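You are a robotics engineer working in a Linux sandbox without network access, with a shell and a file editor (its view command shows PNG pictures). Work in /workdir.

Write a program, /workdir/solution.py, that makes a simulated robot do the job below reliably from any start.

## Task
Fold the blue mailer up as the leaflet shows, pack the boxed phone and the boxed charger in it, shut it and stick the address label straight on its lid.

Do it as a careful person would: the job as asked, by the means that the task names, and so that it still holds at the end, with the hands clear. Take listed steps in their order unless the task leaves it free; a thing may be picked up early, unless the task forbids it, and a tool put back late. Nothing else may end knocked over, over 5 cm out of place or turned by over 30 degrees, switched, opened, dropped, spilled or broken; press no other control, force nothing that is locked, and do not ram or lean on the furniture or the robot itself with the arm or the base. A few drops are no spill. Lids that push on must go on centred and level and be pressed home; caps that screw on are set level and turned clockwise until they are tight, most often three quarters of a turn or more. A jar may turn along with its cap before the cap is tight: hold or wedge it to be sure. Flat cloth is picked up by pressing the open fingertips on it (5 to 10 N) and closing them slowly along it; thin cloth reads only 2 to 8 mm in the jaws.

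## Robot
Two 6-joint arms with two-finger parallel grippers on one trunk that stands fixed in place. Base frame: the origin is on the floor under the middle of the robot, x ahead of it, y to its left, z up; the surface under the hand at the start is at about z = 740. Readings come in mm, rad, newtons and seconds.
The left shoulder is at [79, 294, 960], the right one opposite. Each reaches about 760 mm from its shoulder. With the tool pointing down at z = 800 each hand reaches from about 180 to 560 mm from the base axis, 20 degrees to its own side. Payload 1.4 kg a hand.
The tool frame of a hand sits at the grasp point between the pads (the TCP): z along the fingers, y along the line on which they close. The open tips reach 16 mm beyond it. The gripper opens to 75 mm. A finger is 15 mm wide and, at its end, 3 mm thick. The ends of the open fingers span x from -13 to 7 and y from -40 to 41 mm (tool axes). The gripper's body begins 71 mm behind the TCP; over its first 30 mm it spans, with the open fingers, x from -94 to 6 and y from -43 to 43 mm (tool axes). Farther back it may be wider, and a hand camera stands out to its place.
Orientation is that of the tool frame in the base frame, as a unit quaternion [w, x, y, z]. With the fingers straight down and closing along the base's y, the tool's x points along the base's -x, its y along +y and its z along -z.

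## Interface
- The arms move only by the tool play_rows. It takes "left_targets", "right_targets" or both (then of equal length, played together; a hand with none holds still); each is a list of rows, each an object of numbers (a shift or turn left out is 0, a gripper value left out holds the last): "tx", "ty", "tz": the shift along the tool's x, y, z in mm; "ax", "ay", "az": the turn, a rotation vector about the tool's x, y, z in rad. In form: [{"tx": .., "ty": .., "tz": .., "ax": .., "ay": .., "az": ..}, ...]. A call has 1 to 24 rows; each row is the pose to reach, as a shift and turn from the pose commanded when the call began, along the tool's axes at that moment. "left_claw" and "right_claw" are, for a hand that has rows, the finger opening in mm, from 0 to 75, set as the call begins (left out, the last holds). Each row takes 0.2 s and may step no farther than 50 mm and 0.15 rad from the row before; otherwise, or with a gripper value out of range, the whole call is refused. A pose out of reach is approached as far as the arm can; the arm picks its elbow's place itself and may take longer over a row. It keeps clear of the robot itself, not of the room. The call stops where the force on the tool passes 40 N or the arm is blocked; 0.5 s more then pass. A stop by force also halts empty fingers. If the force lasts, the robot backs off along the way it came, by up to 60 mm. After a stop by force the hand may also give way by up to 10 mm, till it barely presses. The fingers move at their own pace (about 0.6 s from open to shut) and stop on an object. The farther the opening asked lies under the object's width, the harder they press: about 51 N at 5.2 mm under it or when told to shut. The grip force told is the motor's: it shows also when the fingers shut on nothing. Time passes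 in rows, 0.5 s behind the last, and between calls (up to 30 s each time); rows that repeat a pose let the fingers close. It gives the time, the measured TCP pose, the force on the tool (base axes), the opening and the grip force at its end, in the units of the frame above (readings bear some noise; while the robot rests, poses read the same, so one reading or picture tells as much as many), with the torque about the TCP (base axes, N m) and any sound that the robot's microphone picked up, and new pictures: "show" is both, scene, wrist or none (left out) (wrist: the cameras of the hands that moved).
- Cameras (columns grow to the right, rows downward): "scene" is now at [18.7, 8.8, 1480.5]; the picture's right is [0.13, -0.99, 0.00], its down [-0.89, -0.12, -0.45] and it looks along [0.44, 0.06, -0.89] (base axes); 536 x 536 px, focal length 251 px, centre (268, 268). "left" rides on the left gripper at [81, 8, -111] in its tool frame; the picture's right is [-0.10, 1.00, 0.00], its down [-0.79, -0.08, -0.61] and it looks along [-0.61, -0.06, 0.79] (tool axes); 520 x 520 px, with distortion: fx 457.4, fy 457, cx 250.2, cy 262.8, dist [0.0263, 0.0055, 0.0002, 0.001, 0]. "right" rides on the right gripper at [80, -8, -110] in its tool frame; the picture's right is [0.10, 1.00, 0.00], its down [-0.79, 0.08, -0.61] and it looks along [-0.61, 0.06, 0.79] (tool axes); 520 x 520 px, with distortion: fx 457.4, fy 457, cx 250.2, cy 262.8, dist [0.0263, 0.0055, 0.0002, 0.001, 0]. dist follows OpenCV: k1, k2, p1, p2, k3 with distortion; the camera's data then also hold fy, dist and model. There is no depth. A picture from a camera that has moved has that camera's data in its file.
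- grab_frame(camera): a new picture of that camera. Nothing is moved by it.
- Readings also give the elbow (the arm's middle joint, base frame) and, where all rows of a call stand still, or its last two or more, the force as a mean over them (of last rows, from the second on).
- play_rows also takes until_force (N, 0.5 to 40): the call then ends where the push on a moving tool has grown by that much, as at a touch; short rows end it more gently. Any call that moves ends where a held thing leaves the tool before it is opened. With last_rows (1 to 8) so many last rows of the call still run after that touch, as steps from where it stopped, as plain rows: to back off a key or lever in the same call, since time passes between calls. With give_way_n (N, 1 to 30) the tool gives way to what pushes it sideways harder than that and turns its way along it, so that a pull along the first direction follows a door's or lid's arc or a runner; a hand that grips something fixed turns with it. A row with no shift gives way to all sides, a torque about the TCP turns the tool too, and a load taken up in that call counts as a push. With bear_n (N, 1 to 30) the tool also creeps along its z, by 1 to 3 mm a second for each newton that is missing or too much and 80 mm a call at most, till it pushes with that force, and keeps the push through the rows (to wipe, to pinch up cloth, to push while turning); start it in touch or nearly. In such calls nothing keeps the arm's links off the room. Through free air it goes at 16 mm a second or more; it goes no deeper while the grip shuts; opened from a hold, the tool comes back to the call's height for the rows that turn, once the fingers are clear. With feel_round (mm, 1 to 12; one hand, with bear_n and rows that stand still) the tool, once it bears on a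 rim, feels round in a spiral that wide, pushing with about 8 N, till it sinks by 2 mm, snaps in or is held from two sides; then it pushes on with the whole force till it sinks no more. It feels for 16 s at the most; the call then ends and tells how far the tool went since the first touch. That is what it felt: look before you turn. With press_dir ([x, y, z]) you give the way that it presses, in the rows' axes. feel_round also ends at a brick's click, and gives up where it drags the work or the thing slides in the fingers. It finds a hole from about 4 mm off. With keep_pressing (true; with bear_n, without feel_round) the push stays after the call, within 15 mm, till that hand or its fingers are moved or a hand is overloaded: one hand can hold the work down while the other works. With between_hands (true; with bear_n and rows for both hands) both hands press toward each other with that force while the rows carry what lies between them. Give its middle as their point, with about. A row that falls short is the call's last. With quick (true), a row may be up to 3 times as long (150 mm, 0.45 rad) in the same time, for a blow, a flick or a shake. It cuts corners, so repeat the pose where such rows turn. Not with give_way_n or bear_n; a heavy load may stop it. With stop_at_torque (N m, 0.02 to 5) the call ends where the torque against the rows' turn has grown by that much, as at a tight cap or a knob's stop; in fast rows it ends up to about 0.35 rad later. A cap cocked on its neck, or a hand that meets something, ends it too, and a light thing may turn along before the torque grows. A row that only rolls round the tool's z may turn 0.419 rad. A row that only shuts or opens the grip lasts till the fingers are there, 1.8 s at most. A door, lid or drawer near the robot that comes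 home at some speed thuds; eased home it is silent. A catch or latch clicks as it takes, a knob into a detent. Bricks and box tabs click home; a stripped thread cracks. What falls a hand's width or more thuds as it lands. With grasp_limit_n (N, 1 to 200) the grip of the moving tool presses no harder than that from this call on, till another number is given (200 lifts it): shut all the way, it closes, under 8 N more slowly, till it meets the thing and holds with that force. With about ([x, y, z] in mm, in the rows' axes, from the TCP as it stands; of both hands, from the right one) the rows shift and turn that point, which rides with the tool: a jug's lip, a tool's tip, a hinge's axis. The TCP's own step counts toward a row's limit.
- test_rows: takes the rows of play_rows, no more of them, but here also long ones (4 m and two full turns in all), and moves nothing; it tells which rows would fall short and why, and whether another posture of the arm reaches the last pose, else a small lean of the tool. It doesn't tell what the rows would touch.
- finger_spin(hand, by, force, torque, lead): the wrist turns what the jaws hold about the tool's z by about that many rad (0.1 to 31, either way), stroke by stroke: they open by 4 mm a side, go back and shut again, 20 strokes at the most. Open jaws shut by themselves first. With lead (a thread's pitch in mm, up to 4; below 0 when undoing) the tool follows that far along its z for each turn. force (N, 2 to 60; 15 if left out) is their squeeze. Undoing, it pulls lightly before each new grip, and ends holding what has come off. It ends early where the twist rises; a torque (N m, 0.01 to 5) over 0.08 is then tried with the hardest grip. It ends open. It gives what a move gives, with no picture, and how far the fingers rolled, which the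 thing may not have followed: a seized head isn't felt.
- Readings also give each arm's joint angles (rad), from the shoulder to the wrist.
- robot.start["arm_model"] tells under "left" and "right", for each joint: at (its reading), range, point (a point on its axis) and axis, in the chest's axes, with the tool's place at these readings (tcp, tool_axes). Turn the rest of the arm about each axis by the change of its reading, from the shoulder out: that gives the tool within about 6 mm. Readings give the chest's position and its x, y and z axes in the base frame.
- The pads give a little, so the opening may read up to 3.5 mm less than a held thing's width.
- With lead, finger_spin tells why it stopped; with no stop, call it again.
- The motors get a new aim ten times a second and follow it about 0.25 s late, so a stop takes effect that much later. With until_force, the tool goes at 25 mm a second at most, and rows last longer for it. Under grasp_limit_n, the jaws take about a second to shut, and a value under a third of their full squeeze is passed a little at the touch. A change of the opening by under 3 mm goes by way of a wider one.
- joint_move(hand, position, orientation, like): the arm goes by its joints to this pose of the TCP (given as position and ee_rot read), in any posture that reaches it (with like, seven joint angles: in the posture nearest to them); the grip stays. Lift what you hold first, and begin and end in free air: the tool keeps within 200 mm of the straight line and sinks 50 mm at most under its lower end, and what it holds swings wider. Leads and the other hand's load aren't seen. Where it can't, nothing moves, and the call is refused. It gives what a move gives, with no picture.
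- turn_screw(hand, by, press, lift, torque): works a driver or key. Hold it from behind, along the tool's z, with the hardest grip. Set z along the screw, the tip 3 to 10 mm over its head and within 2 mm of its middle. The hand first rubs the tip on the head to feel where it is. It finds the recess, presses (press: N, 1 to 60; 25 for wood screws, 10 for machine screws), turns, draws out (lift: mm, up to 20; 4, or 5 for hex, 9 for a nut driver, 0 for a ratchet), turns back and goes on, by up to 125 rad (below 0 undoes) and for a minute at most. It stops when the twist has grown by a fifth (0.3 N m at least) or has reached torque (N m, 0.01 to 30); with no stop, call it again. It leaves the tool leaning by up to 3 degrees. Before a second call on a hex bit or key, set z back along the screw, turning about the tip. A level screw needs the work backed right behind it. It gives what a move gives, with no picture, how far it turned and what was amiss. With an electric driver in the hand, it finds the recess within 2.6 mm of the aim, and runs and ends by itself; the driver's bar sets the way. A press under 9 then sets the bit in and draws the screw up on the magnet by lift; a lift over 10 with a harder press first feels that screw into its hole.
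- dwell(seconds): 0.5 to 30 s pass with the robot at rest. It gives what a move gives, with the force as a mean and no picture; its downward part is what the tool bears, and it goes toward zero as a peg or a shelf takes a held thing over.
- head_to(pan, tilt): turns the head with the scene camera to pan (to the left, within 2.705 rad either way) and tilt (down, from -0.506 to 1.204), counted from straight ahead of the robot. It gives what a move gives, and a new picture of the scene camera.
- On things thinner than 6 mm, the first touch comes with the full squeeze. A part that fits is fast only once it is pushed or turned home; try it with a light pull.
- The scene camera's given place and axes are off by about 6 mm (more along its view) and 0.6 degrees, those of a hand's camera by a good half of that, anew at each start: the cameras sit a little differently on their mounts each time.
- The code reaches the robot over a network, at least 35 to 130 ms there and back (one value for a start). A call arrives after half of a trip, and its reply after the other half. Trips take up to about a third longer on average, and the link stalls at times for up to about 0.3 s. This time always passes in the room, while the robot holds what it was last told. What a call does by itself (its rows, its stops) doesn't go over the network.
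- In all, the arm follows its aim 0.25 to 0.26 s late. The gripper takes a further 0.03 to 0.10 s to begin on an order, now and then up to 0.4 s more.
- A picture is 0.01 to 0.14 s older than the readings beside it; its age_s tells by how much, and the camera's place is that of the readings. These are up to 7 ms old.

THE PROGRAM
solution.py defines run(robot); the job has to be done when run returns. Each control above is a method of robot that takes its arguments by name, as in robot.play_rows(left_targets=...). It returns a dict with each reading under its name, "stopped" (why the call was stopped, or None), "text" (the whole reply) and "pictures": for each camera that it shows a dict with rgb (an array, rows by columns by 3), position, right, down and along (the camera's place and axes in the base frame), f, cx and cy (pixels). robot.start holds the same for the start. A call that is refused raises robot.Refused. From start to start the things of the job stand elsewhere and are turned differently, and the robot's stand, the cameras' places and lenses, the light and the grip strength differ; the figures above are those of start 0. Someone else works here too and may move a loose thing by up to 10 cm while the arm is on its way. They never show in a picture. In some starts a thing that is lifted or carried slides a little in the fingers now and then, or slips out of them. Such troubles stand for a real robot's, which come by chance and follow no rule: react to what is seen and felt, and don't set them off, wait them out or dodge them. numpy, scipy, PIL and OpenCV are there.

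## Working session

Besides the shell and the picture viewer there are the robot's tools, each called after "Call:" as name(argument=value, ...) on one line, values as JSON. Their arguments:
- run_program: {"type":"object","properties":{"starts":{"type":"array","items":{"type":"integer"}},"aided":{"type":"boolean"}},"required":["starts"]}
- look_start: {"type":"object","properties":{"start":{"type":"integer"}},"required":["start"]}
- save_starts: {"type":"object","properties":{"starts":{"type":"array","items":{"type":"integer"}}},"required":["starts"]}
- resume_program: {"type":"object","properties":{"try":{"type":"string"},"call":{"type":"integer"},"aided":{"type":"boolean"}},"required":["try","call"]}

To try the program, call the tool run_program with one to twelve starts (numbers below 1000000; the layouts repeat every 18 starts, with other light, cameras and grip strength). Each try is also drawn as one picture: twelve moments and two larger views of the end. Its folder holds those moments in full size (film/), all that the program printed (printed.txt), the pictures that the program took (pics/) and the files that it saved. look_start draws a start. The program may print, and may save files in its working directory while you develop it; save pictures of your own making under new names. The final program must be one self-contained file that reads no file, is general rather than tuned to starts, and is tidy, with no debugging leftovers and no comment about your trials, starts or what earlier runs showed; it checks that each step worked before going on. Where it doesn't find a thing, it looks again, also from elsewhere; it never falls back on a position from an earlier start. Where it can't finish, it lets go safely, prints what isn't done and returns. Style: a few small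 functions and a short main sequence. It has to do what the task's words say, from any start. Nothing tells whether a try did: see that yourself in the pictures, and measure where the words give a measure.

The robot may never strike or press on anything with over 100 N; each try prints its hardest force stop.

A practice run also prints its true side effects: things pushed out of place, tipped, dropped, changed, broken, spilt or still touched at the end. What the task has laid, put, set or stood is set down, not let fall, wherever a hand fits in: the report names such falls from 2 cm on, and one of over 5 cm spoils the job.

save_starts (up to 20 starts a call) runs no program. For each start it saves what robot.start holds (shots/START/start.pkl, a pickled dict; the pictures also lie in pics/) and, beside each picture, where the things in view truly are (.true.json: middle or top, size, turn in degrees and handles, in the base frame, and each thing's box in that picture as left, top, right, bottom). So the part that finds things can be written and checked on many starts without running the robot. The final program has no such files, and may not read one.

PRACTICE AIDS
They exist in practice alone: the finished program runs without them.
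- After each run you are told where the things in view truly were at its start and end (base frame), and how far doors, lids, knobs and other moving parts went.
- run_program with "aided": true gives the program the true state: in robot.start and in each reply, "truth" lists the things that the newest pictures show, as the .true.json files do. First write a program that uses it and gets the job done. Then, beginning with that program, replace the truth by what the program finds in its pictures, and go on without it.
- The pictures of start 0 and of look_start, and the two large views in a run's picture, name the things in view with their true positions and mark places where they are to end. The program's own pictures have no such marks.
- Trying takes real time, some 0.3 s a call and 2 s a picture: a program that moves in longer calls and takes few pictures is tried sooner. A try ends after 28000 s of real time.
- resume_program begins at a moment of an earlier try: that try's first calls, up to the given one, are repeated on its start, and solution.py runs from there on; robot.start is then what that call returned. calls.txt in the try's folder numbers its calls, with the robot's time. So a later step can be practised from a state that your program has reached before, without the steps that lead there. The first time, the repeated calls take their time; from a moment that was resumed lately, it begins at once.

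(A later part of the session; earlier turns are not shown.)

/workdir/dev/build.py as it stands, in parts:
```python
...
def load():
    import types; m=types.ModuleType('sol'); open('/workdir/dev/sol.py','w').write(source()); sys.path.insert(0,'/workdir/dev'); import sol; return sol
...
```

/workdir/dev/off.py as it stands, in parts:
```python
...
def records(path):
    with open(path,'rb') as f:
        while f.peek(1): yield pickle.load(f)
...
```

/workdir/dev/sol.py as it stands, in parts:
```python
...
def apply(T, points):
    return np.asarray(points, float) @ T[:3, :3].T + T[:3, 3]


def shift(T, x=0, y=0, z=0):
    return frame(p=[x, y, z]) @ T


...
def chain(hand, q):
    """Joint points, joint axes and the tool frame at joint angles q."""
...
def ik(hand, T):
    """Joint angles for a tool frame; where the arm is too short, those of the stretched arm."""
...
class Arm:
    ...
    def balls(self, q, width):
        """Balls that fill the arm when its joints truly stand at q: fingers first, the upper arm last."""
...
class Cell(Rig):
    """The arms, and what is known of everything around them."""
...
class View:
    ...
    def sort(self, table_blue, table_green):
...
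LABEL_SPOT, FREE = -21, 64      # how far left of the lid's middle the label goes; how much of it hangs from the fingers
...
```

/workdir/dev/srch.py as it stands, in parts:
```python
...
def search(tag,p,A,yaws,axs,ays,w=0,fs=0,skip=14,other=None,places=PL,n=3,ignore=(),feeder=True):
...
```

```bash
cd /workdir && cat src/p5_pack.py src/p6_main.py
```

```text
# ---------------------------------------------------------------- the goods

def footprint(good):
    """Balls that fill a boxed good, in its own frame."""
    length, width, height = good.size
    return np.array([[x, y, height / 2, 16] for x in np.linspace(13 - length / 2, length / 2 - 13, 5) for y in (13 - width / 2, width / 2 - 13)])


def grasps(good):
    return [at([0, 0, 4 + abs(lean) / 10], turn(Z, yaw) @ tilt(0, lean)) for lean in (0, 10, -10, 20, -20) for yaw in (0, 180)]


def packed_pose(cell, good, T):
    """Where the good is to lie in the box when it is held by grasp T: the charger goes on top of the phone."""
    below = sum(other.size[2] for other in cell.goods[:cell.goods.index(good)])
    return cell.mailer.pose @ frame(turn(Z, -90 * np.sign(T[0, 0])), [-3, 0, 3 + below])


def best_grasp(cell, good, pose):
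    """The ease and the tool frame of the best grasp of a good that lies at pose."""
    space = Space(cell, 'right', 75, without=good)
    space.other = space.other + 1000 * np.r_[Y, 0]
    return max(((min(space.ease([shift(pose @ T, z=z) for z in (20, 90)]), 10) - k / 4, T) for k, T in enumerate(grasps(good))),
               key=lambda option: option[0])


def free_spot(cell, good):
    """The nearest pose at which a good is out of the way of the work and easy to pick up; None if it lies so already."""
    def clear(blocks, pose):
        return clearance(blocks, np.c_[apply(pose, balls[:, :3]), balls[:, 3]]).min()

    balls, about = footprint(good), stack(cell.blocks(without=good)[3:])
    work = stack([block(blend(cell.mailer.pose, cell.place, t) @ T, *bounds, 45)
                  for t in (0, .5, 1) for T, bounds in zip(folded(cell.angles).values(), BOUNDS)])
    here = min(clear(about, good.pose), 0) - 2
    steps = sorted(((x, y) for x in range(-300, 301, 30) for y in range(-300, 61, 30)), key=lambda step: np.hypot(*step))
    for x, y in steps:
        pose, spare = shift(good.pose, x, y), 10 * bool(x or y)
        if (clear(work, pose) > spare and pose[0, 3] > cell.front + 50 + spare and clear(about, pose) > 2 * spare - 5
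                and all(clear(about, blend(good.pose, pose, t)) > here for t in np.arange(.1, 1, .1))
                and best_grasp(cell, good, pose)[0] > spare / 2):
            return pose if spare else None
    return None


def slide_good(cell, good, target):
    """Drag a good over the table to the pose target, with a fingertip on its top."""
    space, options = Space(cell, 'right', 0, without=good), []
    for lean, yaw in product((0, -15, 15, -30), range(0, 360, 45)):
        T = at([0, 0, good.size[2] + abs(lean) / 10], turn(Z, yaw) @ tilt(0, lean))
        options.append((min(space.ease([shift(pose @ T, z=z) for pose in (good.pose, target) for z in (25, 60)]), 12) - abs(lean) / 10, T))
    hand, T, way = Hand(cell, 'right', thing=good), max(options, key=lambda option: option[0])[1], inv(good.pose) @ target
    hand.press(T, -7 * Z, 28)
    push = 3 * way[:3, 3] / np.linalg.norm(way[:3, 3]) - 7 * Z
    hand.go((blend(T, way @ T, .1), push), (way @ T, push), step=10)
    hand.lift()
    good.pose = target


def make_room(cell):
    """Slide the goods to where they are out of the way, the outermost first."""
    for good in sorted(cell.goods, key=lambda good: good.pose[1, 3]):
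        spot = None if inside(cell, good) else free_spot(cell, good)
        if spot is not None:
            slide_good(cell, good, spot)
            for hand in SIDE:
                stand_by(cell, hand)


def inside(cell, good):
    x, y, _ = apply(inv(cell.mailer.pose), good.pose[:3, 3])
    return abs(x) < 40 and abs(y) < 60 and cell.angles['front'] > 60


def pack(cell, good):
    """Pick a good up by its sides and set it down in the box."""
    release(cell)
    make_room(cell)
    hand = Hand(cell, 'right', thing=good)
    for _ in range(3):
        T = best_grasp(cell, good, good.pose)[1]
        hand.travel(aim_camera('right', 10 * Z, T[:3, :3], 240), 75)
        if find_closely(cell, good, 'right') < 15:
            break
    hand.travel(shift(T, z=30), 75)
    hand.go(T, step=10, settle=1)
    hand.go(T, jaws=0, grip=28, hold=5)
    if abs(hand.arm.width - good.size[1]) > 5:
        raise Trouble(f'the {good.name} is not in the fingers')
    weight, balls = good.size[0] / 60 * Z, footprint(good)
    hand.go((shift(T, z=25), weight), step=12)
    hand.arm.load = np.c_[apply(inv(T), balls[:, :3]), balls[:, 3]]
    good.pose = packed_pose(cell, good, T)
    hand.travel(shift(T, z=815 - good.pose[2, 3]), force=weight, without=good)
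    hand.go((shift(T, z=10), weight), step=15, settle=1)
    hand.go((shift(T, z=-1), -2 * Z), step=3)
    hand.arm.load = balls[:0]
    hand.go(T, jaws=good.size[1] + 9, hold=3)
    hand.go(shift(T, z=820 - good.pose[2, 3]), step=25)


# ---------------------------------------------------------------- the label

LABEL_SPOT, FREE = -21, 64      # how far left of the lid's middle the label goes; how much of it hangs from the fingers


def at_label(x, z, gape, yaw, lean):
    """The tool frame, in the label's frame, with the lower fingertip x beyond the label's near edge and z above it."""
    return at([x - LABEL[0] / 2, 0, z], tilt(yaw, -lean), np.sign(yaw) * gape / 2)


def over_lid(x, z, yaw, lean, gape=0):
    """The tool frame, in the mailer's frame, with the far fingertip x beyond the lid's middle and z above the lid."""
    return at([x, LABEL_SPOT, LID_TOP + z], tilt(yaw, -lean), -np.sign(yaw) * gape / 2)


def label_plan(cell):
    """The hand's yaw and lean for the label, and the nearest pose of the box at which the hand can lay it so."""
    space, options = Space(cell, 'left', 26, without=cell.label), []
    space.other = space.other - 1000 * np.r_[Y, 0]
    for yaw, lean in ((yaw, lean) for lean in (45, 38, 30) for yaw in (-90, 90)):
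        pick = space.ease([cell.label.pose @ at_label(x, z, 26, yaw, lean) for x, z in ((-25, 40), (-12, -12), (45, 75))])
        for y, turned in ((y, turned) for y in range(0, 181, 30) for turned in (0, -10, -20, -30)):
            pose = shift(cell.mailer.pose, y=y) @ frame(turn(Z, turned))
            lay = min(100 * margin('left', pose @ over_lid(*spot, yaw, angle)) - 4
                      for *spot, angle in ((-4, 80, lean), (-24, 5, lean), (-24, 5, -6), (0, 0, 0)))
            room = (np.linalg.norm((pose - cell.feeder)[:2, 3]) - 250) / 3
            cost = (45 - lean) / 4 + y / 60 + abs(turned) / 8 + 2 * bool(y or turned)
            options.append((min(pick, lay, room, 10) - cost, yaw, lean, pose))
    return max(options, key=lambda option: option[0])[1:]


def take_label(cell, yaw, lean):
    """Pinch the label by its overhang and peel it off the feeder."""
    def edge(x, z, gape=0):
        return at_label(x, z, gape, yaw, lean)

    hand = Hand(cell, 'left', thing=cell.label)
    for _ in range(3):
        hand.travel(aim_camera('left', -10 * X, tilt(yaw, -lean / 2), 210), 75)
        if find_closely(cell, cell.label, 'left') < 15:
            break
    hand.travel(edge(-25, 40, 26), 26)
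    hand.go(edge(-12, -4, 26), step=15, settle=1)
    hand.go(edge(-5, -12, 26), edge(7, -12, 26), step=5, settle=1)
    hand.go(edge(7, -7, 26), edge(10.5, 3, 26), step=4, settle=1)
    for gape in (14, 6, 0):
        hand.go(edge(10.5, 3, gape), jaws=gape, hold=3 * (gape == 0))
    hand.go(edge(14, 15), edge(24, 35), edge(34, 55), edge(45, 75), edge(40, 100), step=6)


def lay_label(cell, yaw, lean):
    """Touch the label's far end to the lid, lay the rest down behind it, and draw the fingers off it."""
    hand, slope = Hand(cell, 'left'), np.radians(92 - lean)
    x, z, end = LABEL[0] / 2 - FREE * np.cos(slope), FREE * np.sin(slope), LABEL[0] / 2 - FREE
    hand.arm.load = np.array([[side, 0, 16 + along, 14] for side in (-18, 18) for along in (10, 32, 54)], float)
    approach(hand, over_lid(x, z + 35, yaw, lean), None)
    hand.arm.load = hand.arm.load[:0]
    hand.go(over_lid(x, z + 8, yaw, lean), step=10, settle=1)
    hand.go(over_lid(x, z, yaw, lean), over_lid(end + 12.2, z - 10, yaw, lean), step=3)
    hand.go(over_lid(end + 7, 25, yaw, lean), over_lid(end + 4.5, 14, yaw, lean), step=3)
    hand.go(over_lid(end + 5, 14, yaw, 20), over_lid(end + 7, 14, yaw, -4), step=8)
    hand.go(over_lid(end + 7, 14, yaw, -6, 8), jaws=8)
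    for gape in (18, 30, 42):
        hand.go((over_lid(end + 9, 0, yaw, -6, gape), [0, 0, -8, 0, 4 * gape, 0]), jaws=gape)
    hand.lift(25)


def stick_label(cell):
    release(cell)
    yaw, lean, pose = label_plan(cell)
    if gap(pose, cell.mailer.pose) @ [1, 100] > 5:
        slide_mailer(cell, pose)
        look(cell)
    take_label(cell, yaw, lean)
    lay_label(cell, yaw, lean)
    smooth_label(cell, yaw)


def smooth_label(cell, yaw):
    """Press on the label's middle and open the jaws along it, track by track."""
    hand = Hand(cell, 'left')
    for y in (7, -7, 22, -22):
        T = shift(over_lid(0, 0, yaw, 0), y=y)
        hand.press(T, -11 * Z, 0)
        hand.go((T, -11 * Z), jaws=72, hold=3)
        hand.lift(25)


# ---------------------------------------------------------------- the job

def fold_away(cell, bearing):
    """Turn both arms, folded up, to a bearing: at -1.2 they are out of the head camera's sight."""
    for hand, arm in cell.arms.items():
        for first in [arm.q[0] / 2] * bool(arm.q[1] > -.2) + [bearing]:
            cell.swing(hand, fk(hand, [first, -.35, 1.85, 1.4, 1.57, 0]))


def survey(cell):
    """Find the blank, the room round it, the goods and the label, and choose the place to work at."""
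    fold_away(cell, -1.2)
    view = View(cell, 'scene')
    fold_away(cell, 0)
    pose = match_mailer(view, {}, on_table(400, 60), 300, range(-60, 61, 4))[0]
    cell.mailer.pose, score = match_mailer(view, {}, pose, 20, range(-4, 5))
    if score < .5:
        raise Trouble('the mailer is not to be found')
    find_room(cell, view)
    find_loose(cell, view)
    cell.place = working_place(cell)
    return view


def find_loose(cell, view):
    for good in cell.goods:
        good.pose, score = find_thing(view, good, on_table(cell.front + 220, cell.corner[1] - 330), 280, 90)
    cell.label.pose, score = find_thing(view, cell.label, shift(on_table(cell.front + 170, cell.corner[1] + 370), z=FEEDER_TOP), 160, 50)
    cell.feeder = cell.label.pose


def working_place(cell):
    """Where the blank lies square to the robot, within reach of both hands, and clear of the feeder and the leaflet."""
    x = max(cell.front + 95, min(cell.leaflet - (282 if cell.angles['back'] < 60 else 170), 370))
    feeder = apply(cell.feeder, [[-21, -60, 0], [103, -60, 0]])[:, 1].min()
    return on_table(x, min(np.clip(cell.mailer.pose[1, 3], 25, 60), feeder - 265))


def learn_arms(cell, scene):
    """Show both hands' cameras the flat blank from many sides, to learn how far the arms' readings are off."""
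    views = [scene]
    for hand in SIDE:
        for T in calibration_poses(cell, hand):
            travel(cell, hand, T, 75)
            views.append(View(cell, hand))
        stand_by(cell, hand)
    calibrate(cell, views)
    scene.camera = scene.placed(cell.scene_error)
    find_loose(cell, scene)


def line_up(cell, slack):
    """Slide the mailer to the working place unless it lies within slack of it."""
    cell.place = working_place(cell)
    for _ in range(3):
        if gap(cell.mailer.pose, cell.place) @ [1, 200] < slack:
            return
        release(cell)
        make_room(cell)
        slide_mailer(cell, cell.place)
        look(cell)


def let_go(cell):
    """Open the fingers and take both hands off the work."""
    cell.held = None
    for hand, arm in cell.arms.items():
        arm.load = arm.load[:0]
        if arm.sure and arm.goal[2, 3] < TABLE + 215:
            cell.move({hand: [(arm.pose, np.zeros(6))]}, jaws=min(arm.width + 18, 75), hold=1)


def step(cell, what, action, aims, tries=4):
    """Repeat an action until the panels it folds are seen to stand at least at their least angles."""
    def done():
        return all(cell.angles[name] >= least for name, (least, _) in aims.items())

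    if aims is None:
        return action()

    for _ in range(tries):
        if done():
            return
        try:
            line_up(cell, 30)
            action()
            cell.angles.update({name: expected for name, (_, expected) in aims.items()})
        except Trouble:
            let_go(cell)
        look(cell, aims)
    if not done():
        raise Trouble(what)


def job(cell):
    """The steps of the job: what each is, its action, and the least and the expected angles of the panels it folds."""
    yield 'start the front wall', lambda: pry_front(cell), {'front': (13, 20)}
    yield 'raise the back wall', lambda: raise_back(cell), {'back': (25, 39), 'front': (-90, 10)}
    yield 'lift the front wall', lambda: pry_front(cell), {'front': (17, 22)}
    yield 'fold the front wall', lambda: fold_front(cell), {'front': (76, 84)}
    yield 'fold the back wall', lambda: fold_back(cell), {'back': (78, 85)}
    for s in (1, -1):
        yield f'fold the {HAND[s]} back ear', lambda: fold_back_ear(cell, s), {'back': (-90, 68), ('back ear', s): (70, 85)}
        yield f'fold the {HAND[s]} front ear', lambda: fold_front_ear(cell, s), {('front ear', s): (70, 91)}
        yield 'right the back wall', lambda: right_back_wall(cell, s), {'back': (80, 85)}
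    for s in (-1, 1):
        yield f'start the {HAND[s]} wall', lambda: start_side(cell, s), {('outer', s): (3, 7), ('top', s): (-90, 11)}
        yield f'fold the {HAND[s]} wall', lambda: fold_side(cell, s), {('outer', s): (82, 90), ('top', s): (-90, 88), ('inner', s): (-90, 91)}
    for good in cell.goods:
        yield f'pack the {good.name}', lambda: pack(cell, good), None
    for s in (1, -1):
        yield f'fold the {HAND[s]} wing', lambda: fold_wing(cell, s), {('wing', s): (82, 95)}
    yield 'fold the tuck flap', lambda: fold_tuck(cell), {'tuck': (38, 48)}
    yield 'shut the lid', lambda: shut_lid(cell), {'lid': (84, 91), 'tuck': (-90, 88)}
    yield 'stick the label on', lambda: stick_label(cell), None


def prepare(cell):
    learn_arms(cell, survey(cell))
    look(cell)
    line_up(cell, 15)


def run(robot):
    cell = Cell(robot)
    try:
        prepare(cell)
        for what, action, aims in job(cell):
            step(cell, what, action, aims)
    except (Trouble, robot.Refused) as trouble:
        print('Not done:', trouble)
        let_go(cell)
```

```bash
cd /workdir && cat dev/h.py dev/build.py dev/dry.py dev/off.py dev/lg.sh dev/x_probe.py dev/grid.py
```

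```text
# ---- dev harness (options set above: UNTIL, RESUME, TRUTH, ...)
import sys, os, pickle, time, traceback, copy
np.set_printoptions(precision=1, suppress=True, linewidth=250)
OPT = lambda k, d=None: globals().get(k, d)
LOG = open('log.txt', 'w', buffering=1)
def log(*a): print(*a, file=LOG)
AB = {'front wall':'F','back wall':'B','lid':'Lid','tuck flap':'Tk','left front ear':'lfe','right front ear':'rfe','left back ear':'lbe','right back ear':'rbe','left outer wall':'lo','left wall top':'lt','left inner wall':'li','right outer wall':'ro','right wall top':'rt','right inner wall':'ri','left lid wing':'lw','right lid wing':'rw'}
KEY = {'front wall':'front','back wall':'back','lid':'lid','tuck flap':'tuck',**{f'{h} {a}':(b,s) for h,s in SIDE.items() for a,b in (('front ear','front ear'),('back ear','back ear'),('outer wall','outer'),('wall top','top'),('inner wall','inner'),('lid wing','wing'))}}
SHORT = {KEY[k]: v for k, v in AB.items()}
def show(A): return ' '.join(f'{SHORT[k]}={v:.0f}' for k, v in A.items() if abs(v) > 1.5)
class Spy:
    def __init__(s, robot):
        s.r, s.n, s.start, s.Refused, s.T, s.fresh, s.cell, s.clock = robot, 0, robot.start, robot.Refused, {}, {}, None, 0
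        s.note(robot.start)
    def note(s, r):
        s.fresh = {t['name']: t for t in r.get('truth', [])}; s.T.update(s.fresh); s.clock = r.get('clock', s.clock)
    def __getattr__(s, name):
        def f(**kw):
            try: r = getattr(s.r, name)(**kw)
            except s.Refused as e: s.n += 1; log('   REFUSED', s.n, name, e); raise
            s.n += 1; s.note(r); s.last = r
            extra = [l for l in r['text'].split('\n') if not l.startswith(('left_', 'right_', 'chest', 'head', 'clock', 'taken', 'stops so')) and 'joints allow' not in l]
            if extra: log('   !', s.n, extra)
            return r
        return f
    def angles(s): return {KEY[n[12:]]: t['now'] for n, t in s.T.items() if n[12:] in KEY and n.startswith('blue')}
    def pose(s):
        m = s.T.get('blue mailer')
        if not m: return None
        P, Q = [(0, 0)], [m['centre'][:2]]
        for n, p in (('front wall', (-51.6, 0)), ('back wall', (51.6, 0)), ('left outer wall', (0, 93.2)), ('right outer wall', (0, -93.2))):
            if 'blue mailer ' + n in s.fresh: P.append(p); Q.append(s.fresh['blue mailer ' + n]['pivot'][:2])
        P, Q = np.array(P, float), np.array(Q, float); a = m['yaw'] + 90; H = (P - P.mean(0)).T @ (Q - Q.mean(0))
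        if len(P) > 3: a = np.degrees(np.arctan2(H[0, 1] - H[1, 0], H[0, 0] + H[1, 1]))
        return on_table(*(Q.mean(0) - turn(Z, a)[:2, :2] @ P.mean(0)), a)
    def state(s):
        M = s.pose()
        return '' if M is None else f"M[{M[0,3]:.0f} {M[1,3]:.0f} {heading(M):.1f}]" + (f" t{s.T['blue mailer']['tilt']:.0f}" if s.T['blue mailer']['tilt'] > .5 else '') + ' ' + show(s.angles())
def caller():
    names = [f.name + ':' + str(f.lineno) for f in traceback.extract_stack() if f.name not in ('move', 'play', 'go', 'logged', '_move', 'caller', '<lambda>', 'traced') and f.filename == __file__]
    return '/'.join(n.split(':')[0] for n in names[-2:-1]) + '/' + names[-1]
_move = Rig.move
def logged(cell, paths, **kw):
    try: _move(cell, paths, **kw)
    finally:
      for hand in paths:
        a = cell.arms[hand]; M = inv(cell.mailer.pose); p, g = apply(M @ a.pose, 16 * Z), apply(M @ a.goal, 16 * Z)
        log(f'{cell.robot.n:3d} {caller():28s} {hand[0]} {p} e{p-g} w{a.width:.0f} g{a.grip:.0f} r{np.linalg.norm(cell.robot.last[hand+"_contact_force"]):.0f} |', cell.robot.state())
        if OPT('FILM') and any(k in caller() for k in FILM): cell.robot.grab_frame(camera='scene'); cell.robot.grab_frame(camera=hand)
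Rig.move = logged
def dump(name, data):
    with open(name, 'ab') as f: pickle.dump(data, f)
def bare(view):
    v = copy.copy(view); v.__dict__ = {k: x for k, x in view.__dict__.items() if k in ('name', 'picture', 'given', 'mount', 'q', 'way', 'camera', 'tint')}
    return v.__dict__
def pose_err(P, M): return f'[{P[0,3]-M[0,3]:.1f} {P[1,3]-M[1,3]:.1f} {heading(P)-heading(M):.1f}]'
_track = track
def track(cell, views, doubt=()):
    t = time.process_time(); rob = cell.robot; pose, A = _track(cell, views, doubt); TA, TM = rob.angles(), rob.pose()
    dump('looks.pkl', dict(n=rob.n, views=[bare(v) for v in views], pose=cell.mailer.pose, angles=dict(cell.angles), doubt=list(doubt), TA=TA, TM=TM, T=rob.T, held=cell.held, arms={h: a.shape for h, a in cell.arms.items()}))
    if TM is None: log(f'{rob.n:3d}   TRACK', pose[:2, 3], f'{heading(pose):.1f}', show(A)); return pose, A
    log(f'{rob.n:3d}   TRACK {[v.name[0] for v in views]} err', pose_err(pose, TM), ' '.join(f'{SHORT[k]}:{A[k]:.0f}/{v:.0f}' for k, v in TA.items() if abs(A[k] - v) > 3 or k in doubt), f'({time.process_time()-t:.1f}s)')
    if OPT('TRUTH'):
        A = {**A, **TA}
        if gap(pose, TM) @ [1, 100] > 9 or TRUTH > 1: pose = TM
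    return pose, A
_calibrate = calibrate
def calibrate(cell, views):
    t = time.process_time(); dump('cal.pkl', dict(views=[bare(v) for v in views], pose=cell.mailer.pose, TM=cell.robot.pose(), start=cell.robot.start))
    r = _calibrate(cell, views); TM = cell.robot.pose()
    log('    CAL', r, TM is not None and pose_err(cell.mailer.pose, TM), f'({time.process_time()-t:.1f}s)'); return r
def keep(cell, k, what):
    rob = cell.robot; cell.robot = None
    dump('states.pkl', dict(k=k, what=what, n=rob.n, cell=pickle.dumps(cell.__dict__ | dict(arms={h: a.__dict__ for h, a in cell.arms.items()}, mailer=cell.mailer.__dict__, label=cell.label.__dict__, goods=[g.__dict__ for g in cell.goods])), T=rob.T, start=rob.start if k == 0 or OPT('RESUME') else None))
    cell.robot = rob
def records(path):
    with open(path, 'rb') as f:
        while f.peek(1): yield pickle.load(f)
def restore(rob):
    all_ = list(records(f'/workdir/runs/{RESUME[0]}/states.pkl')); st = [s for s in all_ if s['n'] == RESUME[1]][-1]
    rob.start, rob.n, rob.T = all_[0]['start'], st['n'], st['T']; cell = Cell(rob); d = pickle.loads(st['cell'])
    for h, a in d.pop('arms').items(): cell.arms[h].__dict__.update(a)
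    for t, x in zip([cell.mailer, cell.label, *cell.goods], [d.pop('mailer'), d.pop('label'), *d.pop('goods')]): t.__dict__.update(x)
    cell.__dict__.update(d); return cell, st['k']
class Enough(Exception): pass
_let_go = let_go
def let_go(cell):
    log('   TROUBLE', repr(sys.exc_info()[1])); _let_go(cell)
def run(robot):
    rob = Spy(robot); t0 = time.time(); what = 'prepare'
    cell, first = restore(rob) if OPT('RESUME') else (Cell(rob), -1)
    try:
        if first < 0: prepare(cell)
        if OPT('experiment'): keep(cell, max(first, 0), 'exp'); log('=== exp', rob.n); experiment(cell); raise Enough
        for k, (what, action, aims) in enumerate(job(cell)):
            if k < first: continue
            keep(cell, k, what); log(f'=== {k} {what} (call {rob.n}, clock {rob.clock:.0f}, real {time.time()-t0:.0f}, cpu {time.process_time():.0f})', rob.state())
            if k == OPT('UNTIL'): raise Enough
            step(cell, what, action, aims)
        what = 'END'
    except Enough: pass
    except Exception as e:
        log(traceback.format_exc()); what += ' FAILED ' + repr(e)
    keep(cell, 99, 'stop'); log('=== stop', what, rob.state()); print(what, rob.n, rob.state())
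import sys,glob
def source(): return ''.join(open(f).read() for f in sorted(glob.glob('/workdir/src/p*.py')))
def load():
    import types; m=types.ModuleType('sol'); open('/workdir/dev/sol.py','w').write(source()); sys.path.insert(0,'/workdir/dev'); import sol; return sol
if __name__=='__main__':
    s=source()
    if len(sys.argv)>1: s+='\n\n'+'\n'.join(sys.argv[2:])+'\n'+''.join(open(f'/workdir/dev/{n}.py').read() for n in sys.argv[1].split(','))
    open('/workdir/solution.py','w').write(s)
"""offline dry run of the opening with a perfect robot (no pictures but the start's)"""
import os,glob,build,pickle,json,time,sys; S=build.load(); from sol import *
np.set_printoptions(precision=1,suppress=True,linewidth=200)
class Fake:
    class Refused(Exception): pass
    def __init__(s,k):
        s.start=pickle.load(open(f'/workdir/shots/{k}/start.pkl','rb')); s.k=k; s.T={h:read_tool(s.start,h) for h in SIDE}; s.w=dict.fromkeys(SIDE,75); s.n=s.rows=0
    def reply(s):
        r=dict(text='heard: click',stopped=None); s.n+=1
        for h in SIDE:
            a=s.cell.arms[h]; T=fk(h,a.goal_q) if s.soft else s.T[h]
            r.update({h+'_position':T[:3,3],h+'_ee_rot':np.roll(Rotation.from_matrix(T[:3,:3]).as_quat(),1),h+'_width':s.w[h],h+'_finger_force':18})
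        return r
    def joint_move(s,hand,position,orientation):
        s.T[hand]=frame(Rotation.from_quat(np.roll(orientation,-1)).as_matrix(),position); s.soft=False; return s.reply()
    def play_rows(s,**kw):
        s.soft=True
        for h in SIDE:
            s.w[h]=kw.get(h+'_claw',s.w[h]); s.rows+=len(kw.get(h+'_targets',[]))
        return s.reply()
    def grab_frame(s,camera):
        for f in sorted(glob.glob(f'/workdir/runs/*_start{s.k}/cal.pkl')): return dict(pictures=dict(scene=pickle.load(open(f,'rb'))['views'][0]['picture']))
        try: return pickle.load(open(f'/workdir/runs/076_start{s.k}/survey.pkl','rb'))
        except OSError: return s.start
import traceback
NAMES=['table','plate','pole','wallL','wallR','leaflet','feeder','phone','charger']+list(PANELS)+['other','otherbody']
_move=Rig.move; BAD={}
def move(cell,paths,**kw):
    for h,p in paths.items(): check(cell,h,p,**kw)
    _move(cell,paths,**kw)
def check(cell,hand,path,**kw):
    fr=[f for f in traceback.extract_stack() if f.name not in('move','check','together','go','<lambda>','<module>')]; trav=fr[-1].name=='travel'
    who=[f for f in fr if f.name not in('travel','press','lift','follow','approach')][-1]; key=f'{who.name}:{who.lineno} {hand[0]}'+(' T' if trav else '')
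    sp=Space(cell,hand,kw.get('jaws') or cell.arms[hand].width)
    for T,_ in path:
        m=margin(hand,T); r=sp.room(ik(hand,T)); b=BAD.setdefault(key,{})
        if m<.05: b['reach']=min(b.get('reach',9),round(m,2))
        for n,v,lim in zip(NAMES,r,[-18,-8,-10,-8,-8,-8,-8]+[-9 if trav else -99]*19+[-15,-25]):
            if v<lim: b[n]=min(b.get(n,9),round(v))
Rig.move=move
def look(cell,doubt=()):
    free=[hand for hand in SIDE if not cell.held or hand!=cell.held[0]]
    for hand in sorted(free,key=lambda hand:cell.arms[hand].goal[2,3]): stand_by(cell,hand)
S.look=look; S.calibrate=lambda c,v:None; S.approach=lambda h,T,j:h.travel(T,j); S.find_closely=lambda *a:0
mv=Rig.play
class V:
    def __init__(s,*a): pass
for k in map(int,sys.argv[1:]):
    r=Fake(k); c=r.cell=Cell(r); t=time.time(); BAD.clear(); S.View=View
    scene=survey(c); print('start',k,c.mailer.pose[:2,3],round(heading(c.mailer.pose)),'->',c.place[:2,3]); S.View=V
    try:
        learn_arms(c,scene); line_up(c,15); print('prepared',r.n,r.rows,f'{time.time()-t:.0f}s')
        for what,action,aims in list(job(c))[:int(os.environ.get('N',99))]:
            line_up(c,30)
            if what.startswith('pack'): 
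                def play(cell,a,**o):
                    if o.get('right_claw')==0 and o.get('grasp_limit_n')==28: o['right_claw']=GOODS[what.split()[-1]][1]
                    mv(cell,a,**o)
                Rig.play=play; action(); Rig.play=mv
            else:
                action()
                if aims: c.angles.update({n:e for n,(_,e) in aims.items()}); look(c)
    except Trouble as e: print('TROUBLE',e,traceback.format_exc().splitlines()[-8:-3:2])
    print('calls',r.n,'rows',r.rows,f'{time.time()-t:.0f}s')
    for key,b in BAD.items():
        b={k:v for k,v in b.items() if k in NAMES[1:9]+['reach'] or v<-30}
        if b: print('  ',key,' '.join(f'{k}:{v}' for k,v in b.items()))
"""offline helpers: revive dumped views / states"""
import build,pickle,glob,sys,time,os; S=build.load(); from sol import *
np.set_printoptions(precision=1,suppress=True,linewidth=200)
def records(path):
    with open(path,'rb') as f:
        while f.peek(1): yield pickle.load(f)
def revive(d,start):
    v=View.__new__(View); v.__dict__.update(d); v.sort(*table_tint(start['pictures'][v.name])); return v
class Rob:
    def __init__(s,start): s.start=start
def calibrated(run):
    d=next(records(f'/workdir/runs/{run}/cal.pkl')); c=Cell(Rob(d['start'])); views=[revive(v,d['start']) for v in d['views']]
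    c.mailer.pose=d['pose']; return c,views,d
def state(run,k=99):
    al=list(records(f'/workdir/runs/{run}/states.pkl')); st=[s for s in al if s['k']==k][-1]
    start=next((s['start'] for s in al if s['start']),None) or next(records(f'/workdir/runs/{run}/cal.pkl'))['start']
    cell=Cell(Rob(start)); d=pickle.loads(st['cell']); d.pop('robot')
    for h,a in d.pop('arms').items(): cell.arms[h].__dict__.update(a)
    for t,x in zip([cell.mailer,cell.label,*cell.goods],[d.pop('mailer'),d.pop('label'),*d.pop('goods')]): t.__dict__.update(x)
    cell.__dict__.update(d); return cell,st
#!/bin/bash
# lg.sh RUN START [pattern] : log without travels and press details
grep -v '/travel:\|/press:\|/lift:' /workdir/runs/$1_start$2/log.txt | sed -e 's/step\///; s/  */ /g; s/\[ /[/g; s/ \]/]/g' | grep -- "${3:-.}" | cut -c1-${4:-170}
def prepare(cell): fold_away(cell, -1.2)
def experiment(cell):
    import re
    rng = np.random.default_rng(1); arm = cell.arms['left']; out = []
    cell.swing('left', at([380, 250, 850], tilt(0)))
    while len(out) < 110:
        yaw, tx, ty, y, z = rng.uniform([-110, -40, -30, -60, 740], [110, 25, 50, 350, 830])
        P = [at([x, y, z], tilt(yaw, tx, ty)) for x in np.linspace(400, 170, 24)]
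        P = [T for T in P if margin('left', T) > .05]
        if len(P) < 18: continue
        rows = [dict(zip(('tx', 'ty', 'tz', 'ax', 'ay', 'az'), untwist(inv(arm.aim) @ T).tolist())) for T in P]
        out.append((P, cell.robot.r.test_rows(left_targets=rows)['text']))
    dump('probe.pkl', out)
"""margins of all steps over working places"""
import sys; args=sys.argv[1:]; sys.argv=sys.argv[:1]
from dry import *
import dry
REC=[]
def move(cell,hand,path,**kw):
    fr=[f for f in traceback.extract_stack() if f.name not in('move','go','<lambda>','<module>')]
    who=[f for f in fr if f.name not in('travel','press','lift','follow','approach')][-1]
    a=cell.arms[hand]
    for T,_ in path: REC.append((f'{who.name}:{who.lineno}',hand,inv(cell.mailer.pose)@T,kw.get('jaws') or a.width))
    a.goal=path[-1][0]; a.q=a.motors(a.goal)
    if kw.get('jaws') is not None: a.width=max(kw['jaws'],8) if kw['jaws']!=43 else 56
    cell.heard='click'
Rig.move=move
S.travel=lambda cell,hand,T,jaws=None,**k: move(cell,hand,[(T,0)],jaws=jaws)
S.stand_by=lambda *a:None; S.look=lambda *a:None
r=Fake(4); c=r.cell=Cell(r); S.View=View; survey(c); c.mailer.pose=on_table(376,36); c.place=c.mailer.pose
for what,action,aims in job(c):
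    if aims: action(); c.angles.update({n:e for n,(_,e) in aims.items()})
plate=stack([block(np.eye(4),[-77,-405,873],[150,405,893],0),block(np.eye(4),[-50,-50,873],[50,50,1500],0)])
if __name__=='__main__':
  yaw=float(args[0]) if args else 0
  for x in (300,320,340,360,380,400,420):
    for y in (-30,0,30,60,90,120,150):
        M=on_table(x,y,yaw); bad={}
        for key,h,T,w in REC:
            m=margin(h,M@T); cl=clearance(plate,c.arms[h].balls(ik(h,M@T),w))
            if m<.03: q=ik(h,M@T); k=key.split(':')[0]+' '+h[0]+str(int(np.argmin(np.minimum(q-Q_MIN,Q_MAX-q)))); bad[k]=min(bad.get(k,9),round(float(m),2))
            for n,v,l in zip(('plate','pole'),cl,(5,30)):
                if v<l: k=key.split(':')[0]+' '+h[0]+' '+n; bad[k]=min(bad.get(k,99),round(v))
        print(x,y,bad)
```

```bash
cd /workdir && cat > dev/t.py <<'E'
from off import *
import re
out=next(records('/workdir/runs/079_start0/probe.pkl'))
print(out[0][1][:600]); print(out[3][1][:600]);print(out[5][1][:600])
E
cd dev && python3 t.py; cat x_pry.py
```

```text
every row is in reach
left hand would fall short: row 10, 11, 12, 13, 14, 15, 16, 17, 18, 19, 20, 21, 22, 23, 24 (row 10: the arm would meet the robot's body; short by 13.0 mm and 0.0 rad; no clear posture reaches the last pose from here)
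left hand would fall short: row 21, 22, 23 (row 21: the arm would meet the robot's body; short by 5.0 mm and 0.0 rad; no clear posture reaches the last pose from here)
def experiment(cell):
    rob = cell.robot; out = []
    def lever(point, lean, gape, pin=0, lift=0):
        R = tilt(-90, lean)
        return at(point, R, gape / 2), two_tips(R, 63, -(pin + lift) * Z, lift * turn(Y, lean) @ Z)
    pivot = lambda: np.r_[hand.tip(hand.arm.width / 2)[:2], 3]
    hand = Hand(cell, 'left')
    for rep in range(2):
      for grip, pin, outer, span in ((20, 17, 6, 59), (13, 17, 6, 59), (13, 17, 6, 70), (10, 17, 4, 70), (16, 22, 6, 64), (13, 20, 3, 64)):
        cell.mailer.pose = track(cell, [View(cell, 'scene'), View(cell, 'left')])[0]
        edge = np.array([-114.6, 45, 3])
        T, push = lever(edge + 70.5 * X, -3.5, 75, pin, -outer)
        hand.press(T, push, 75, within=4); x0 = pivot()[0]
        hand.go(lever(edge + span * X, -3.5, span, pin, -outer), jaws=43, grip=grip, hold=9); w0, x1 = hand.arm.width, pivot()[0]
        hand.go(lever(pivot(), 1, hand.arm.width, pin - 2, 1), lever(pivot(), 8, hand.arm.width, pin - 4, 5), step=4); w1, F = hand.arm.width, rob.angles()['front']
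        log('PRY', grip, pin, outer, span, f'x0={x0:.0f} x1={x1:.0f} w0={w0:.1f} w1={w1:.1f} g={hand.arm.grip:.0f} F={F:.0f}')
        hand.go(lever(pivot(), 0, 70), jaws=72); hand.go(lever(edge + 70 * X + 60 * Z, 0, 70), step=20)
```

```bash
cd /workdir/dev && cat > t.py <<'E'
from off import *
import re
from scipy.optimize import least_squares
out=next(records('/workdir/runs/079_start0/probe.pkl'))
B=[];FREE=[]
for P,t in out:
    m=re.search(r'\(row (\d+): ([^;]*); short by ([\d.]+) mm and ([\d.]+) rad',t)
    if not m: FREE.append(P[-1]); continue
    k,why,d,a=int(m[1]),m[2],float(m[3]),float(m[4])
    if 'body' not in why: print(why); continue
    if k>1: B.append((shift(P[k-1],x=min(d,10)),d,a))
print(len(B),len(FREE)); print([ (d,a) for _,d,a in B])
def dist(p):
    lo,hi=np.array([-77,-405,873]),np.array([150,405,893]); b=np.maximum(lo-p,p-hi); return np.linalg.norm(np.maximum(b,0),axis=-1)+np.minimum(b.max(-1),0)
for T,d,a in sorted(B,key=lambda b:b[0][2,3])[::2]:
    pts,ax,_=chain('left',ik('left',T))
    line=apply(T,[[-44,0,z] for z in np.linspace(-166,0,30)]); l2=apply(T,[[0,0,z] for z in np.linspace(-166,0,30)])
    print(T[:3,3],T[:3,2].round(2)*100,T[:3,0].round(2)*100,'wrist',dist(pts[4]).round(),dist(pts[3]).round(),'axis',dist(line).min().round(),dist(line).argmin(),'tool',dist(l2).min().round(),dist(l2).argmin(), 'fore',dist(np.linspace(pts[3],pts[2],20)).min().round())
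E
python3 t.py
```

```text
105 5
[(3.0, 0.0), (5.0, 0.0), (13.0, 0.0), (9.0, 0.0), (5.0, 0.0), (11.0, 0.0), (12.0, 0.0), (6.0, 0.0), (11.0, 0.0), (8.0, 0.0), (6.0, 0.0), (9.0, 0.0), (10.0, 0.0), (12.0, 0.0), (9.0, 0.0), (11.0, 0.0), (4.0, 0.0), (5.0, 0.0), (7.0, 0.0), (5.0, 0.0), (7.0, 0.0), (11.0, 0.0), (4.0, 0.0), (6.0, 0.0), (5.0, 0.0), (10.0, 0.0), (11.0, 0.0), (4.0, 0.0), (4.0, 0.0), (12.0, 0.0), (12.0, 0.0), (6.0, 0.0), (8.0, 0.0), (12.0, 0.0), (8.0, 0.0), (6.0, 0.0), (4.0, 0.0), (7.0, 0.0), (7.0, 0.0), (11.0, 0.0), (4.0, 0.0), (5.0, 0.0), (12.0, 0.0), (9.0, 0.0), (11.0, 0.0), (9.0, 0.0), (12.0, 0.0), (6.0, 0.0), (6.0, 0.0), (6.0, 0.0), (6.0, 0.0), (11.0, 0.0), (10.0, 0.0), (4.0, 0.0), (13.0, 0.0), (12.0, 0.0), (5.0, 0.0), (9.0, 0.0), (3.0, 0.0), (6.0, 0.0), (8.0, 0.0), (12.0, 0.0), (4.0, 0.0), (12.0, 0.0), (8.0, 0.0), (6.0, 0.0), (5.0, 0.0), (9.0, 0.0), (11.0, 0.0), (4.0, 0.0), (6.0, 0.0), (8.0, 0.0), (10.0, 0.0), (6.0, 0.0), (10.0, 0.0), (10.0, 0.0), (4.0, 0.0), (13.0, 0.0), (10.0, 0.0), (6.0, 0.0), (5.0, 0.0), (8.0, 0.0), (11.0, 0.0), (6.0, 0.0), (9.0, 0.0), (12.0, 0.0), (6.0, 0.0), (8.0, 0.0), (9.0, 0.0), (6.0, 0.0), (10.0, 0.0), (5.0, 0.0), (11.0, 0.0), (10.0, 0.0), (4.0, 0.0), (11.0, 0.0), (10.0, 0.0), (5.0, 0.0), (11.0, 0.0), (12.0, 0.0), (5.0, 0.0), (8.0, 0.0), (10.0, 0.0), (10.0, 0.0), (7.0, 0.0)]
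[218.  334.6 754.7] [ -6. -61. -79.] [-42. -70.  58.] wrist 116.0 155.0 axis 110.0 6 tool 78.0 6 fore 153.0
[196.6 302.8 757.3] [-41. -43. -80.] [-40.  88. -26.] wrist 133.0 185.0 axis 105.0 17 tool 94.0 13 fore 185.0
[176.8 166.1 758. ] [-24.  -5. -97.] [-93.  30.  21.] wrist 109.0 148.0 axis 95.0 11 tool 54.0 11 fore 148.0
[316.1 243.7 759.6] [ 62.  22. -75.] [-75.  45. -48.] wrist 97.0 102.0 axis 97.0 0 tool 63.0 0 fore 102.0
[293.4   8.6 761.3] [ 29.  21. -93.] [-83. -43. -36.] wrist 137.0 174.0 axis 137.0 0 tool 98.0 0 fore 174.0
[179.1  35.4 763.9] [-20. -17. -97.] [-94. -25.  23.] wrist 105.0 140.0 axis 93.0 11 tool 50.0 11 fore 140.0
[258.9 -48.1 766.1] [  7. -69. -72.] [-86.  32. -40.] wrist 135.0 125.0 axis 135.0 0 tool 97.0 0 fore 125.0
[210.8 301.1 767.3] [-18. -44. -88.] [-49.  81. -31.] wrist 117.0 169.0 axis 99.0 15 tool 80.0 11 fore 169.0
[243.3 240.8 769.5] [ 42. -56. -72.] [-35. -83.  44.] wrist 39.0 58.0 axis 39.0 0 tool 24.0 0 fore 58.0
[195.3  67.4 770.5] [-33. -18. -93.] [-62.  78.   7.] wrist 131.0 167.0 axis 104.0 16 tool 77.0 15 fore 167.0
[199.1 265.  772.4] [-19.  25. -95.] [-75. -66.  -2.] wrist 120.0 172.0 axis 100.0 14 tool 68.0 13 fore 172.0
[285.6  -5.5 775.3] [ 27. -14. -95.] [-94.  16. -29.] wrist 142.0 173.0 axis 141.0 3 tool 98.0 2 fore 173.0
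[240.1 316.3 777.2] [-13. -59. -80.] [ 27. -80.  54.] wrist 109.0 157.0 axis 98.0 9 tool 105.0 12 fore 156.0
[208.7 344.5 777.3] [  8.  25. -97.] [-82.  57.   8.] wrist 91.0 139.0 axis 84.0 6 tool 49.0 7 fore 139.0
[302.4 -57.2 777.7] [ 48.  -3. -88.] [-65. -68. -33.] wrist 112.0 148.0 axis 112.0 0 tool 80.0 0 fore 148.0
[270.4  84.9 778.5] [ 60. -51. -62.] [ 17.  84. -52.] wrist 17.0 58.0 axis 17.0 0 tool 20.0 0 fore 58.0
[260.  332.9 779.1] [ 25.  12. -96.] [-64. -72. -25.] wrist 113.0 150.0 axis 108.0 5 tool 78.0 5 fore 150.0
[306.3  53.2 781.3] [ 54.  20. -82.] [-73.  59. -35.] wrist 106.0 146.0 axis 106.0 0 tool 70.0 0 fore 146.0
[217.5 272.9 782.2] [-16.  27. -95.] [ -0. -96. -27.] wrist 111.0 171.0 axis 80.0 17 tool 81.0 15 fore 171.0
[223.6 262.2 783.2] [  9.   6. -99.] [-56. -82. -10.] wrist 103.0 155.0 axis 89.0 9 tool 64.0 9 fore 155.0
[220.8 231.3 783.4] [ 20.  -6. -98.] [-75. -65. -11.] wrist 92.0 142.0 axis 81.0 7 tool 48.0 8 fore 142.0
[242.8 108.  786.3] [ 33. -22. -92.] [-44.  83. -35.] wrist 85.0 137.0 axis 75.0 7 tool 52.0 5 fore 137.0
[206.9 132.8 787.2] [-12.  33. -94.] [-68.  66.  32.] wrist 113.0 161.0 axis 99.0 13 tool 67.0 15 fore 161.0
[235.4 101.8 788.6] [ 29. -35. -89.] [-52. -84.  16.] wrist 71.0 109.0 axis 69.0 3 tool 50.0 6 fore 109.0
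[200.3  80.6 790.1] [ -8.  22. -97.] [-81.  56.  19.] wrist 112.0 164.0 axis 93.0 14 tool 57.0 15 fore 164.0
[173.4 345.1 792.5] [  -3.   -1. -100.] [-100.    9.    3.] wrist 97.0 157.0 axis 69.0 15 tool 26.0 15 fore 157.0
[218.8 148.6 793.6] [  7. -25. -97.] [-65.  72. -24.] wrist 111.0 161.0 axis 91.0 12 tool 61.0 10 fore 161.0
[181.  97. 794.] [-25. -46. -85.] [-91. -18.  36.] wrist 116.0 151.0 axis 95.0 15 tool 52.0 16 fore 151.0
[219.7 233.7 796.7] [  2. -69. -73.] [-54. -62.  57.] wrist 90.0 132.0 axis 90.0 0 tool 67.0 5 fore 132.0
[226.2  35.9 800. ] [ -1.  25. -97.] [-33.  91.  24.] wrist 109.0 164.0 axis 92.0 14 tool 77.0 16 fore 164.0
[241.7  -9.1 801. ] [ 14.  22. -96.] [ 5. 97. 23.] wrist 88.0 149.0 axis 73.0 9 tool 77.0 10 fore 149.0
[318.2 213.3 803.6] [ 61.  21. -76.] [-72. -26. -65.] wrist 118.0 147.0 axis 118.0 0 tool 76.0 0 fore 147.0
[235.6 123.8 804.9] [ 15. -66. -74.] [-22.  71. -67.] wrist 95.0 132.0 axis 82.0 11 tool 66.0 5 fore 132.0
[219.7 125.8 807.9] [  2. -21. -98.] [-47.  86. -20.] wrist 123.0 177.0 axis 89.0 15 tool 68.0 14 fore 177.0
[200.7 285.8 808.8] [-42.  14. -90.] [-66.  63.  41.] wrist 157.0 214.0 axis 107.0 22 tool 73.0 23 fore 213.0
[234.2 238.2 812.4] [ 36.  35. -86.] [-58.  81.   9.] wrist 77.0 142.0 axis 68.0 7 tool 46.0 9 fore 142.0
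[212.1 225.6 813.8] [-19. -67. -71.] [-37. -62.  69.] wrist 111.0 162.0 axis 99.0 13 tool 75.0 19 fore 162.0
[204.9  78.2 815.9] [ 32. -44. -84.] [-83.  29. -47.] wrist 92.0 146.0 axis 65.0 12 tool 24.0 11 fore 146.0
[183.7 112.4 817.6] [  2. -17. -98.] [-97.  24.  -6.] wrist 117.0 177.0 axis 75.0 16 tool 32.0 16 fore 177.0
[311.3 100.7 817.8] [ 55. -30. -78.] [-80.   9. -59.] wrist 133.0 156.0 axis 133.0 1 tool 89.0 1 fore 156.0
[224.9  -1.7 819.8] [  7. -27. -96.] [-18.  94. -28.] wrist 122.0 181.0 axis 78.0 17 tool 70.0 15 fore 181.0
[194.8 166.7 824.9] [-30.  22. -93.] [-83.  43.  37.] wrist 148.0 206.0 axis 97.0 22 tool 57.0 23 fore 206.0
[193.7  17.4 825.1] [-23. -68. -69.] [-85. -20.  48.] wrist 122.0 139.0 axis 99.0 19 tool 57.0 21 fore 139.0
[229.5  34.4 827.3] [ 41. -48. -78.] [-75. -67.   2.] wrist 77.0 121.0 axis 69.0 7 tool 40.0 10 fore 121.0
[247.7 188.  829.4] [ 45.  11. -88.] [-23.  97.   0.] wrist 89.0 158.0 axis 67.0 10 tool 58.0 11 fore 158.0
[238.5  35.4 829.9] [ 47.  -2. -88.] [-55. -79. -27.] wrist 102.0 169.0 axis 76.0 12 tool 49.0 12 fore 169.0
[201.9 196.6 830.4] [ 26. -53. -81.] [-94. -33.  -8.] wrist 91.0 148.0 axis 71.0 12 tool 31.0 13 fore 148.0
[245.4 270.4 833.4] [ 54. -17. -83.] [-74.  36. -56.] wrist 110.0 164.0 axis 89.0 11 tool 48.0 11 fore 164.0
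[241.9 274.3 833.8] [ 38. -32. -87.] [-36. -92.  18.] wrist 89.0 152.0 axis 72.0 10 tool 60.0 12 fore 152.0
[185.2 327.4 835.9] [-32. -59. -74.] [-92.   1.  39.] wrist 140.0 204.0 axis 91.0 25 tool 47.0 25 fore 203.0
[256.1  33.5 839.9] [ 25. -69. -68.] [-72.  34. -60.] wrist 130.0 153.0 axis 120.0 12 tool 82.0 8 fore 153.0
[233.1 344.4 841.2] [ 37. -14. -92.] [-53. -84.  -8.] wrist 114.0 180.0 axis 81.0 14 tool 58.0 15 fore 180.0
[203.7   3.7 843.1] [  8.  14. -99.] [-65. -75. -16.] wrist 139.0 207.0 axis 78.0 20 tool 49.0 19 fore 207.0
```

```bash
cd /workdir/dev && cat >> t.py <<'E'
print('-----')
Ts=np.array([b[0] for b in B])
def model(x,n):
    lo,hi=np.array([-77,-1e4,x[1]]),np.array([x[0],1e4,x[2]])
    res=[]
    for k in range(n):
        s=x[3+4*k:7+4*k]; p=Ts[:,:3,:3]@s[:3]+Ts[:,:3,3]
        b=np.maximum(lo-p,p-hi); res.append(np.linalg.norm(np.maximum(b,0),axis=-1)+np.minimum(b.max(-1),0)-s[3])
    return np.min(res,0),np.argmin(res,0)
rng=np.random.default_rng(0)
for n in (1,2,3,4):
    best=None
    for it in range(40):
        x0=np.r_[150,873,893,np.concatenate([np.r_[rng.uniform([-70,-20,-170],[60,20,-50]),70] for _ in range(n)])]
        r=least_squares(lambda x:np.r_[model(x,n)[0],(x[:3]-[150,873,893])*.1],x0,loss='soft_l1',f_scale=3,max_nfev=100)
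        if best is None or r.cost<best.cost: best=r
    e,w=model(best.x,n); print(n,best.x,np.percentile(np.abs(e),[50,80,95,100]),np.bincount(w))
E
python3 t.py | sed -n '/-----/,$p'
```

```text
-----
1 [311.7 792.8 802.5  -8.   -5.9   7.3  18.2] [ 9.  16.4 21.4 29. ] [105]
2 [ 141.9  814.7  847.3  -35.9    1.6  -51.8   93.1   84.6    8.9 -123.2   39.2] [ 2.4  7.4 13.7 24.3] [78 27]
3 [ 146.2  818.5  852.1  -19.7  -28.5  -54.    58.3  -15.2   40.9  -47.6   49.4   80.7    8.9 -125.8   36.9] [ 2.   4.7 12.2 17.5] [43 32 30]
4 [ 146.9  817.1  852.8   23.9  -66.2    9.8   -3.8  -16.7  -35.2  -57.1   50.6   81.1    9.  -125.7   35.8  -15.3   41.   -47.7   48.6] [ 1.7  3.7  9.3 17.8] [ 6 37 30 32]
```

```bash
cd /workdir/dev && sed -i '/^print(.-----.)/,$d' t.py && cat >> t.py <<'E'
print('-----')
Ts=np.array([b[0] for b in B]); arm=Cell(Rob(pickle.load(open('/workdir/shots/0/start.pkl','rb')))).arms['left']
BL=np.array([arm.balls(ik('left',T),75) for T in Ts])
def boxd(p,x,z0,z1):
    lo,hi=np.array([-77,-1e4,z0]),np.array([x,1e4,z1]); b=np.maximum(lo-p,p-hi); return np.linalg.norm(np.maximum(b,0),axis=-1)+np.minimum(b.max(-1),0)
rng=np.random.default_rng(0)
for name,sel in (('all',slice(0,None)),('nofinger',slice(20,None))):
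  def model(x):
    d=boxd(BL[:,sel,:3],*x[:3])-BL[:,sel,3]-x[3]; return d.min(1),d.argmin(1)
  best=None
  for it in range(30):
    r=least_squares(lambda x:model(x)[0],rng.uniform([100,740,850,0],[170,850,920,40]),loss='soft_l1',f_scale=3)
    if best is None or r.cost<best.cost: best=r
  e,w=model(best.x); print(name,best.x,np.percentile(np.abs(e),[50,80,95,100]),np.bincount(w))
  print(np.sort(e))
E
python3 t.py | sed -n '/-----/,$p'
```

```text
-----
all [  69.1 1020.7  931.8   40.1] [ 1.6  3.2  8.6 14.6] [  0   0   0   0   0   0   0   0   0   0   0   0   0   0   0   0   0   0   0   0   0   0   0   0   0   0   0   0   0   0   0   0   0   0   0   0   0   0   0   0   0   0   0   0   0   0   0   0   0
 105]
[-14.6 -13.7 -11.2 -10.2  -9.   -8.9  -7.2  -7.   -6.2  -6.   -6.   -5.4  -5.   -4.9  -4.5  -4.3  -4.1  -3.8  -3.5  -3.4  -3.4  -3.1  -2.8  -2.4  -2.3  -2.3  -2.   -1.8  -1.8  -1.7  -1.5  -1.2  -1.
  -1.   -0.5  -0.5  -0.4  -0.3  -0.3  -0.1  -0.    0.1   0.2   0.3   0.3   0.4   0.5   0.5   0.6   0.7   0.7   0.7   0.7   0.8   0.8   0.8   0.8   0.8   0.9   0.9   0.9   0.9   0.9   1.    1.    1.1
   1.1   1.1   1.2   1.2   1.2   1.2   1.3   1.4   1.4   1.4   1.4   1.4   1.4   1.5   1.5   1.5   1.6   1.6   1.7   1.7   2.    2.    2.1   2.1   2.1   2.2   2.2   2.3   2.5   2.5   2.5   2.6   2.6
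   2.7   2.7   2.7   2.8   2.8   2.9]
nofinger [  68.5 1124.5  888.    84.1] [1.2 2.3 4.1 5. ] [  0   0   0   0   0   0   0   0   0   0   0   0   0   0   0   0   0   0   0   0   0   0   0   0   0   0   0   0   0 105]
[-5.  -4.1 -4.1 -4.  -3.9 -3.5 -3.1 -2.8 -2.6 -2.5 -2.5 -2.4 -2.3 -2.3 -2.3 -2.2 -2.2 -2.1 -2.1 -2.1 -1.9 -1.8 -1.8 -1.5 -1.4 -1.4 -1.4 -1.3 -1.3 -1.2 -1.2 -1.2 -0.7 -0.6 -0.6 -0.4 -0.4 -0.2 -0.2
 -0.2 -0.1 -0.1  0.1  0.1  0.1  0.1  0.1  0.2  0.2  0.3  0.3  0.3  0.3  0.4  0.4  0.5  0.5  0.5  0.6  0.6  0.6  0.7  0.7  0.7  0.7  0.7  0.7  0.7  0.8  0.8  0.8  0.9  0.9  0.9  0.9  1.   1.   1.
  1.   1.1  1.1  1.1  1.2  1.2  1.2  1.2  1.3  1.3  1.3  1.4  1.4  1.5  1.5  1.5  1.5  1.6  1.6  2.   2.5  2.5  2.9  3.2  4.1  4.2  4.7]
```

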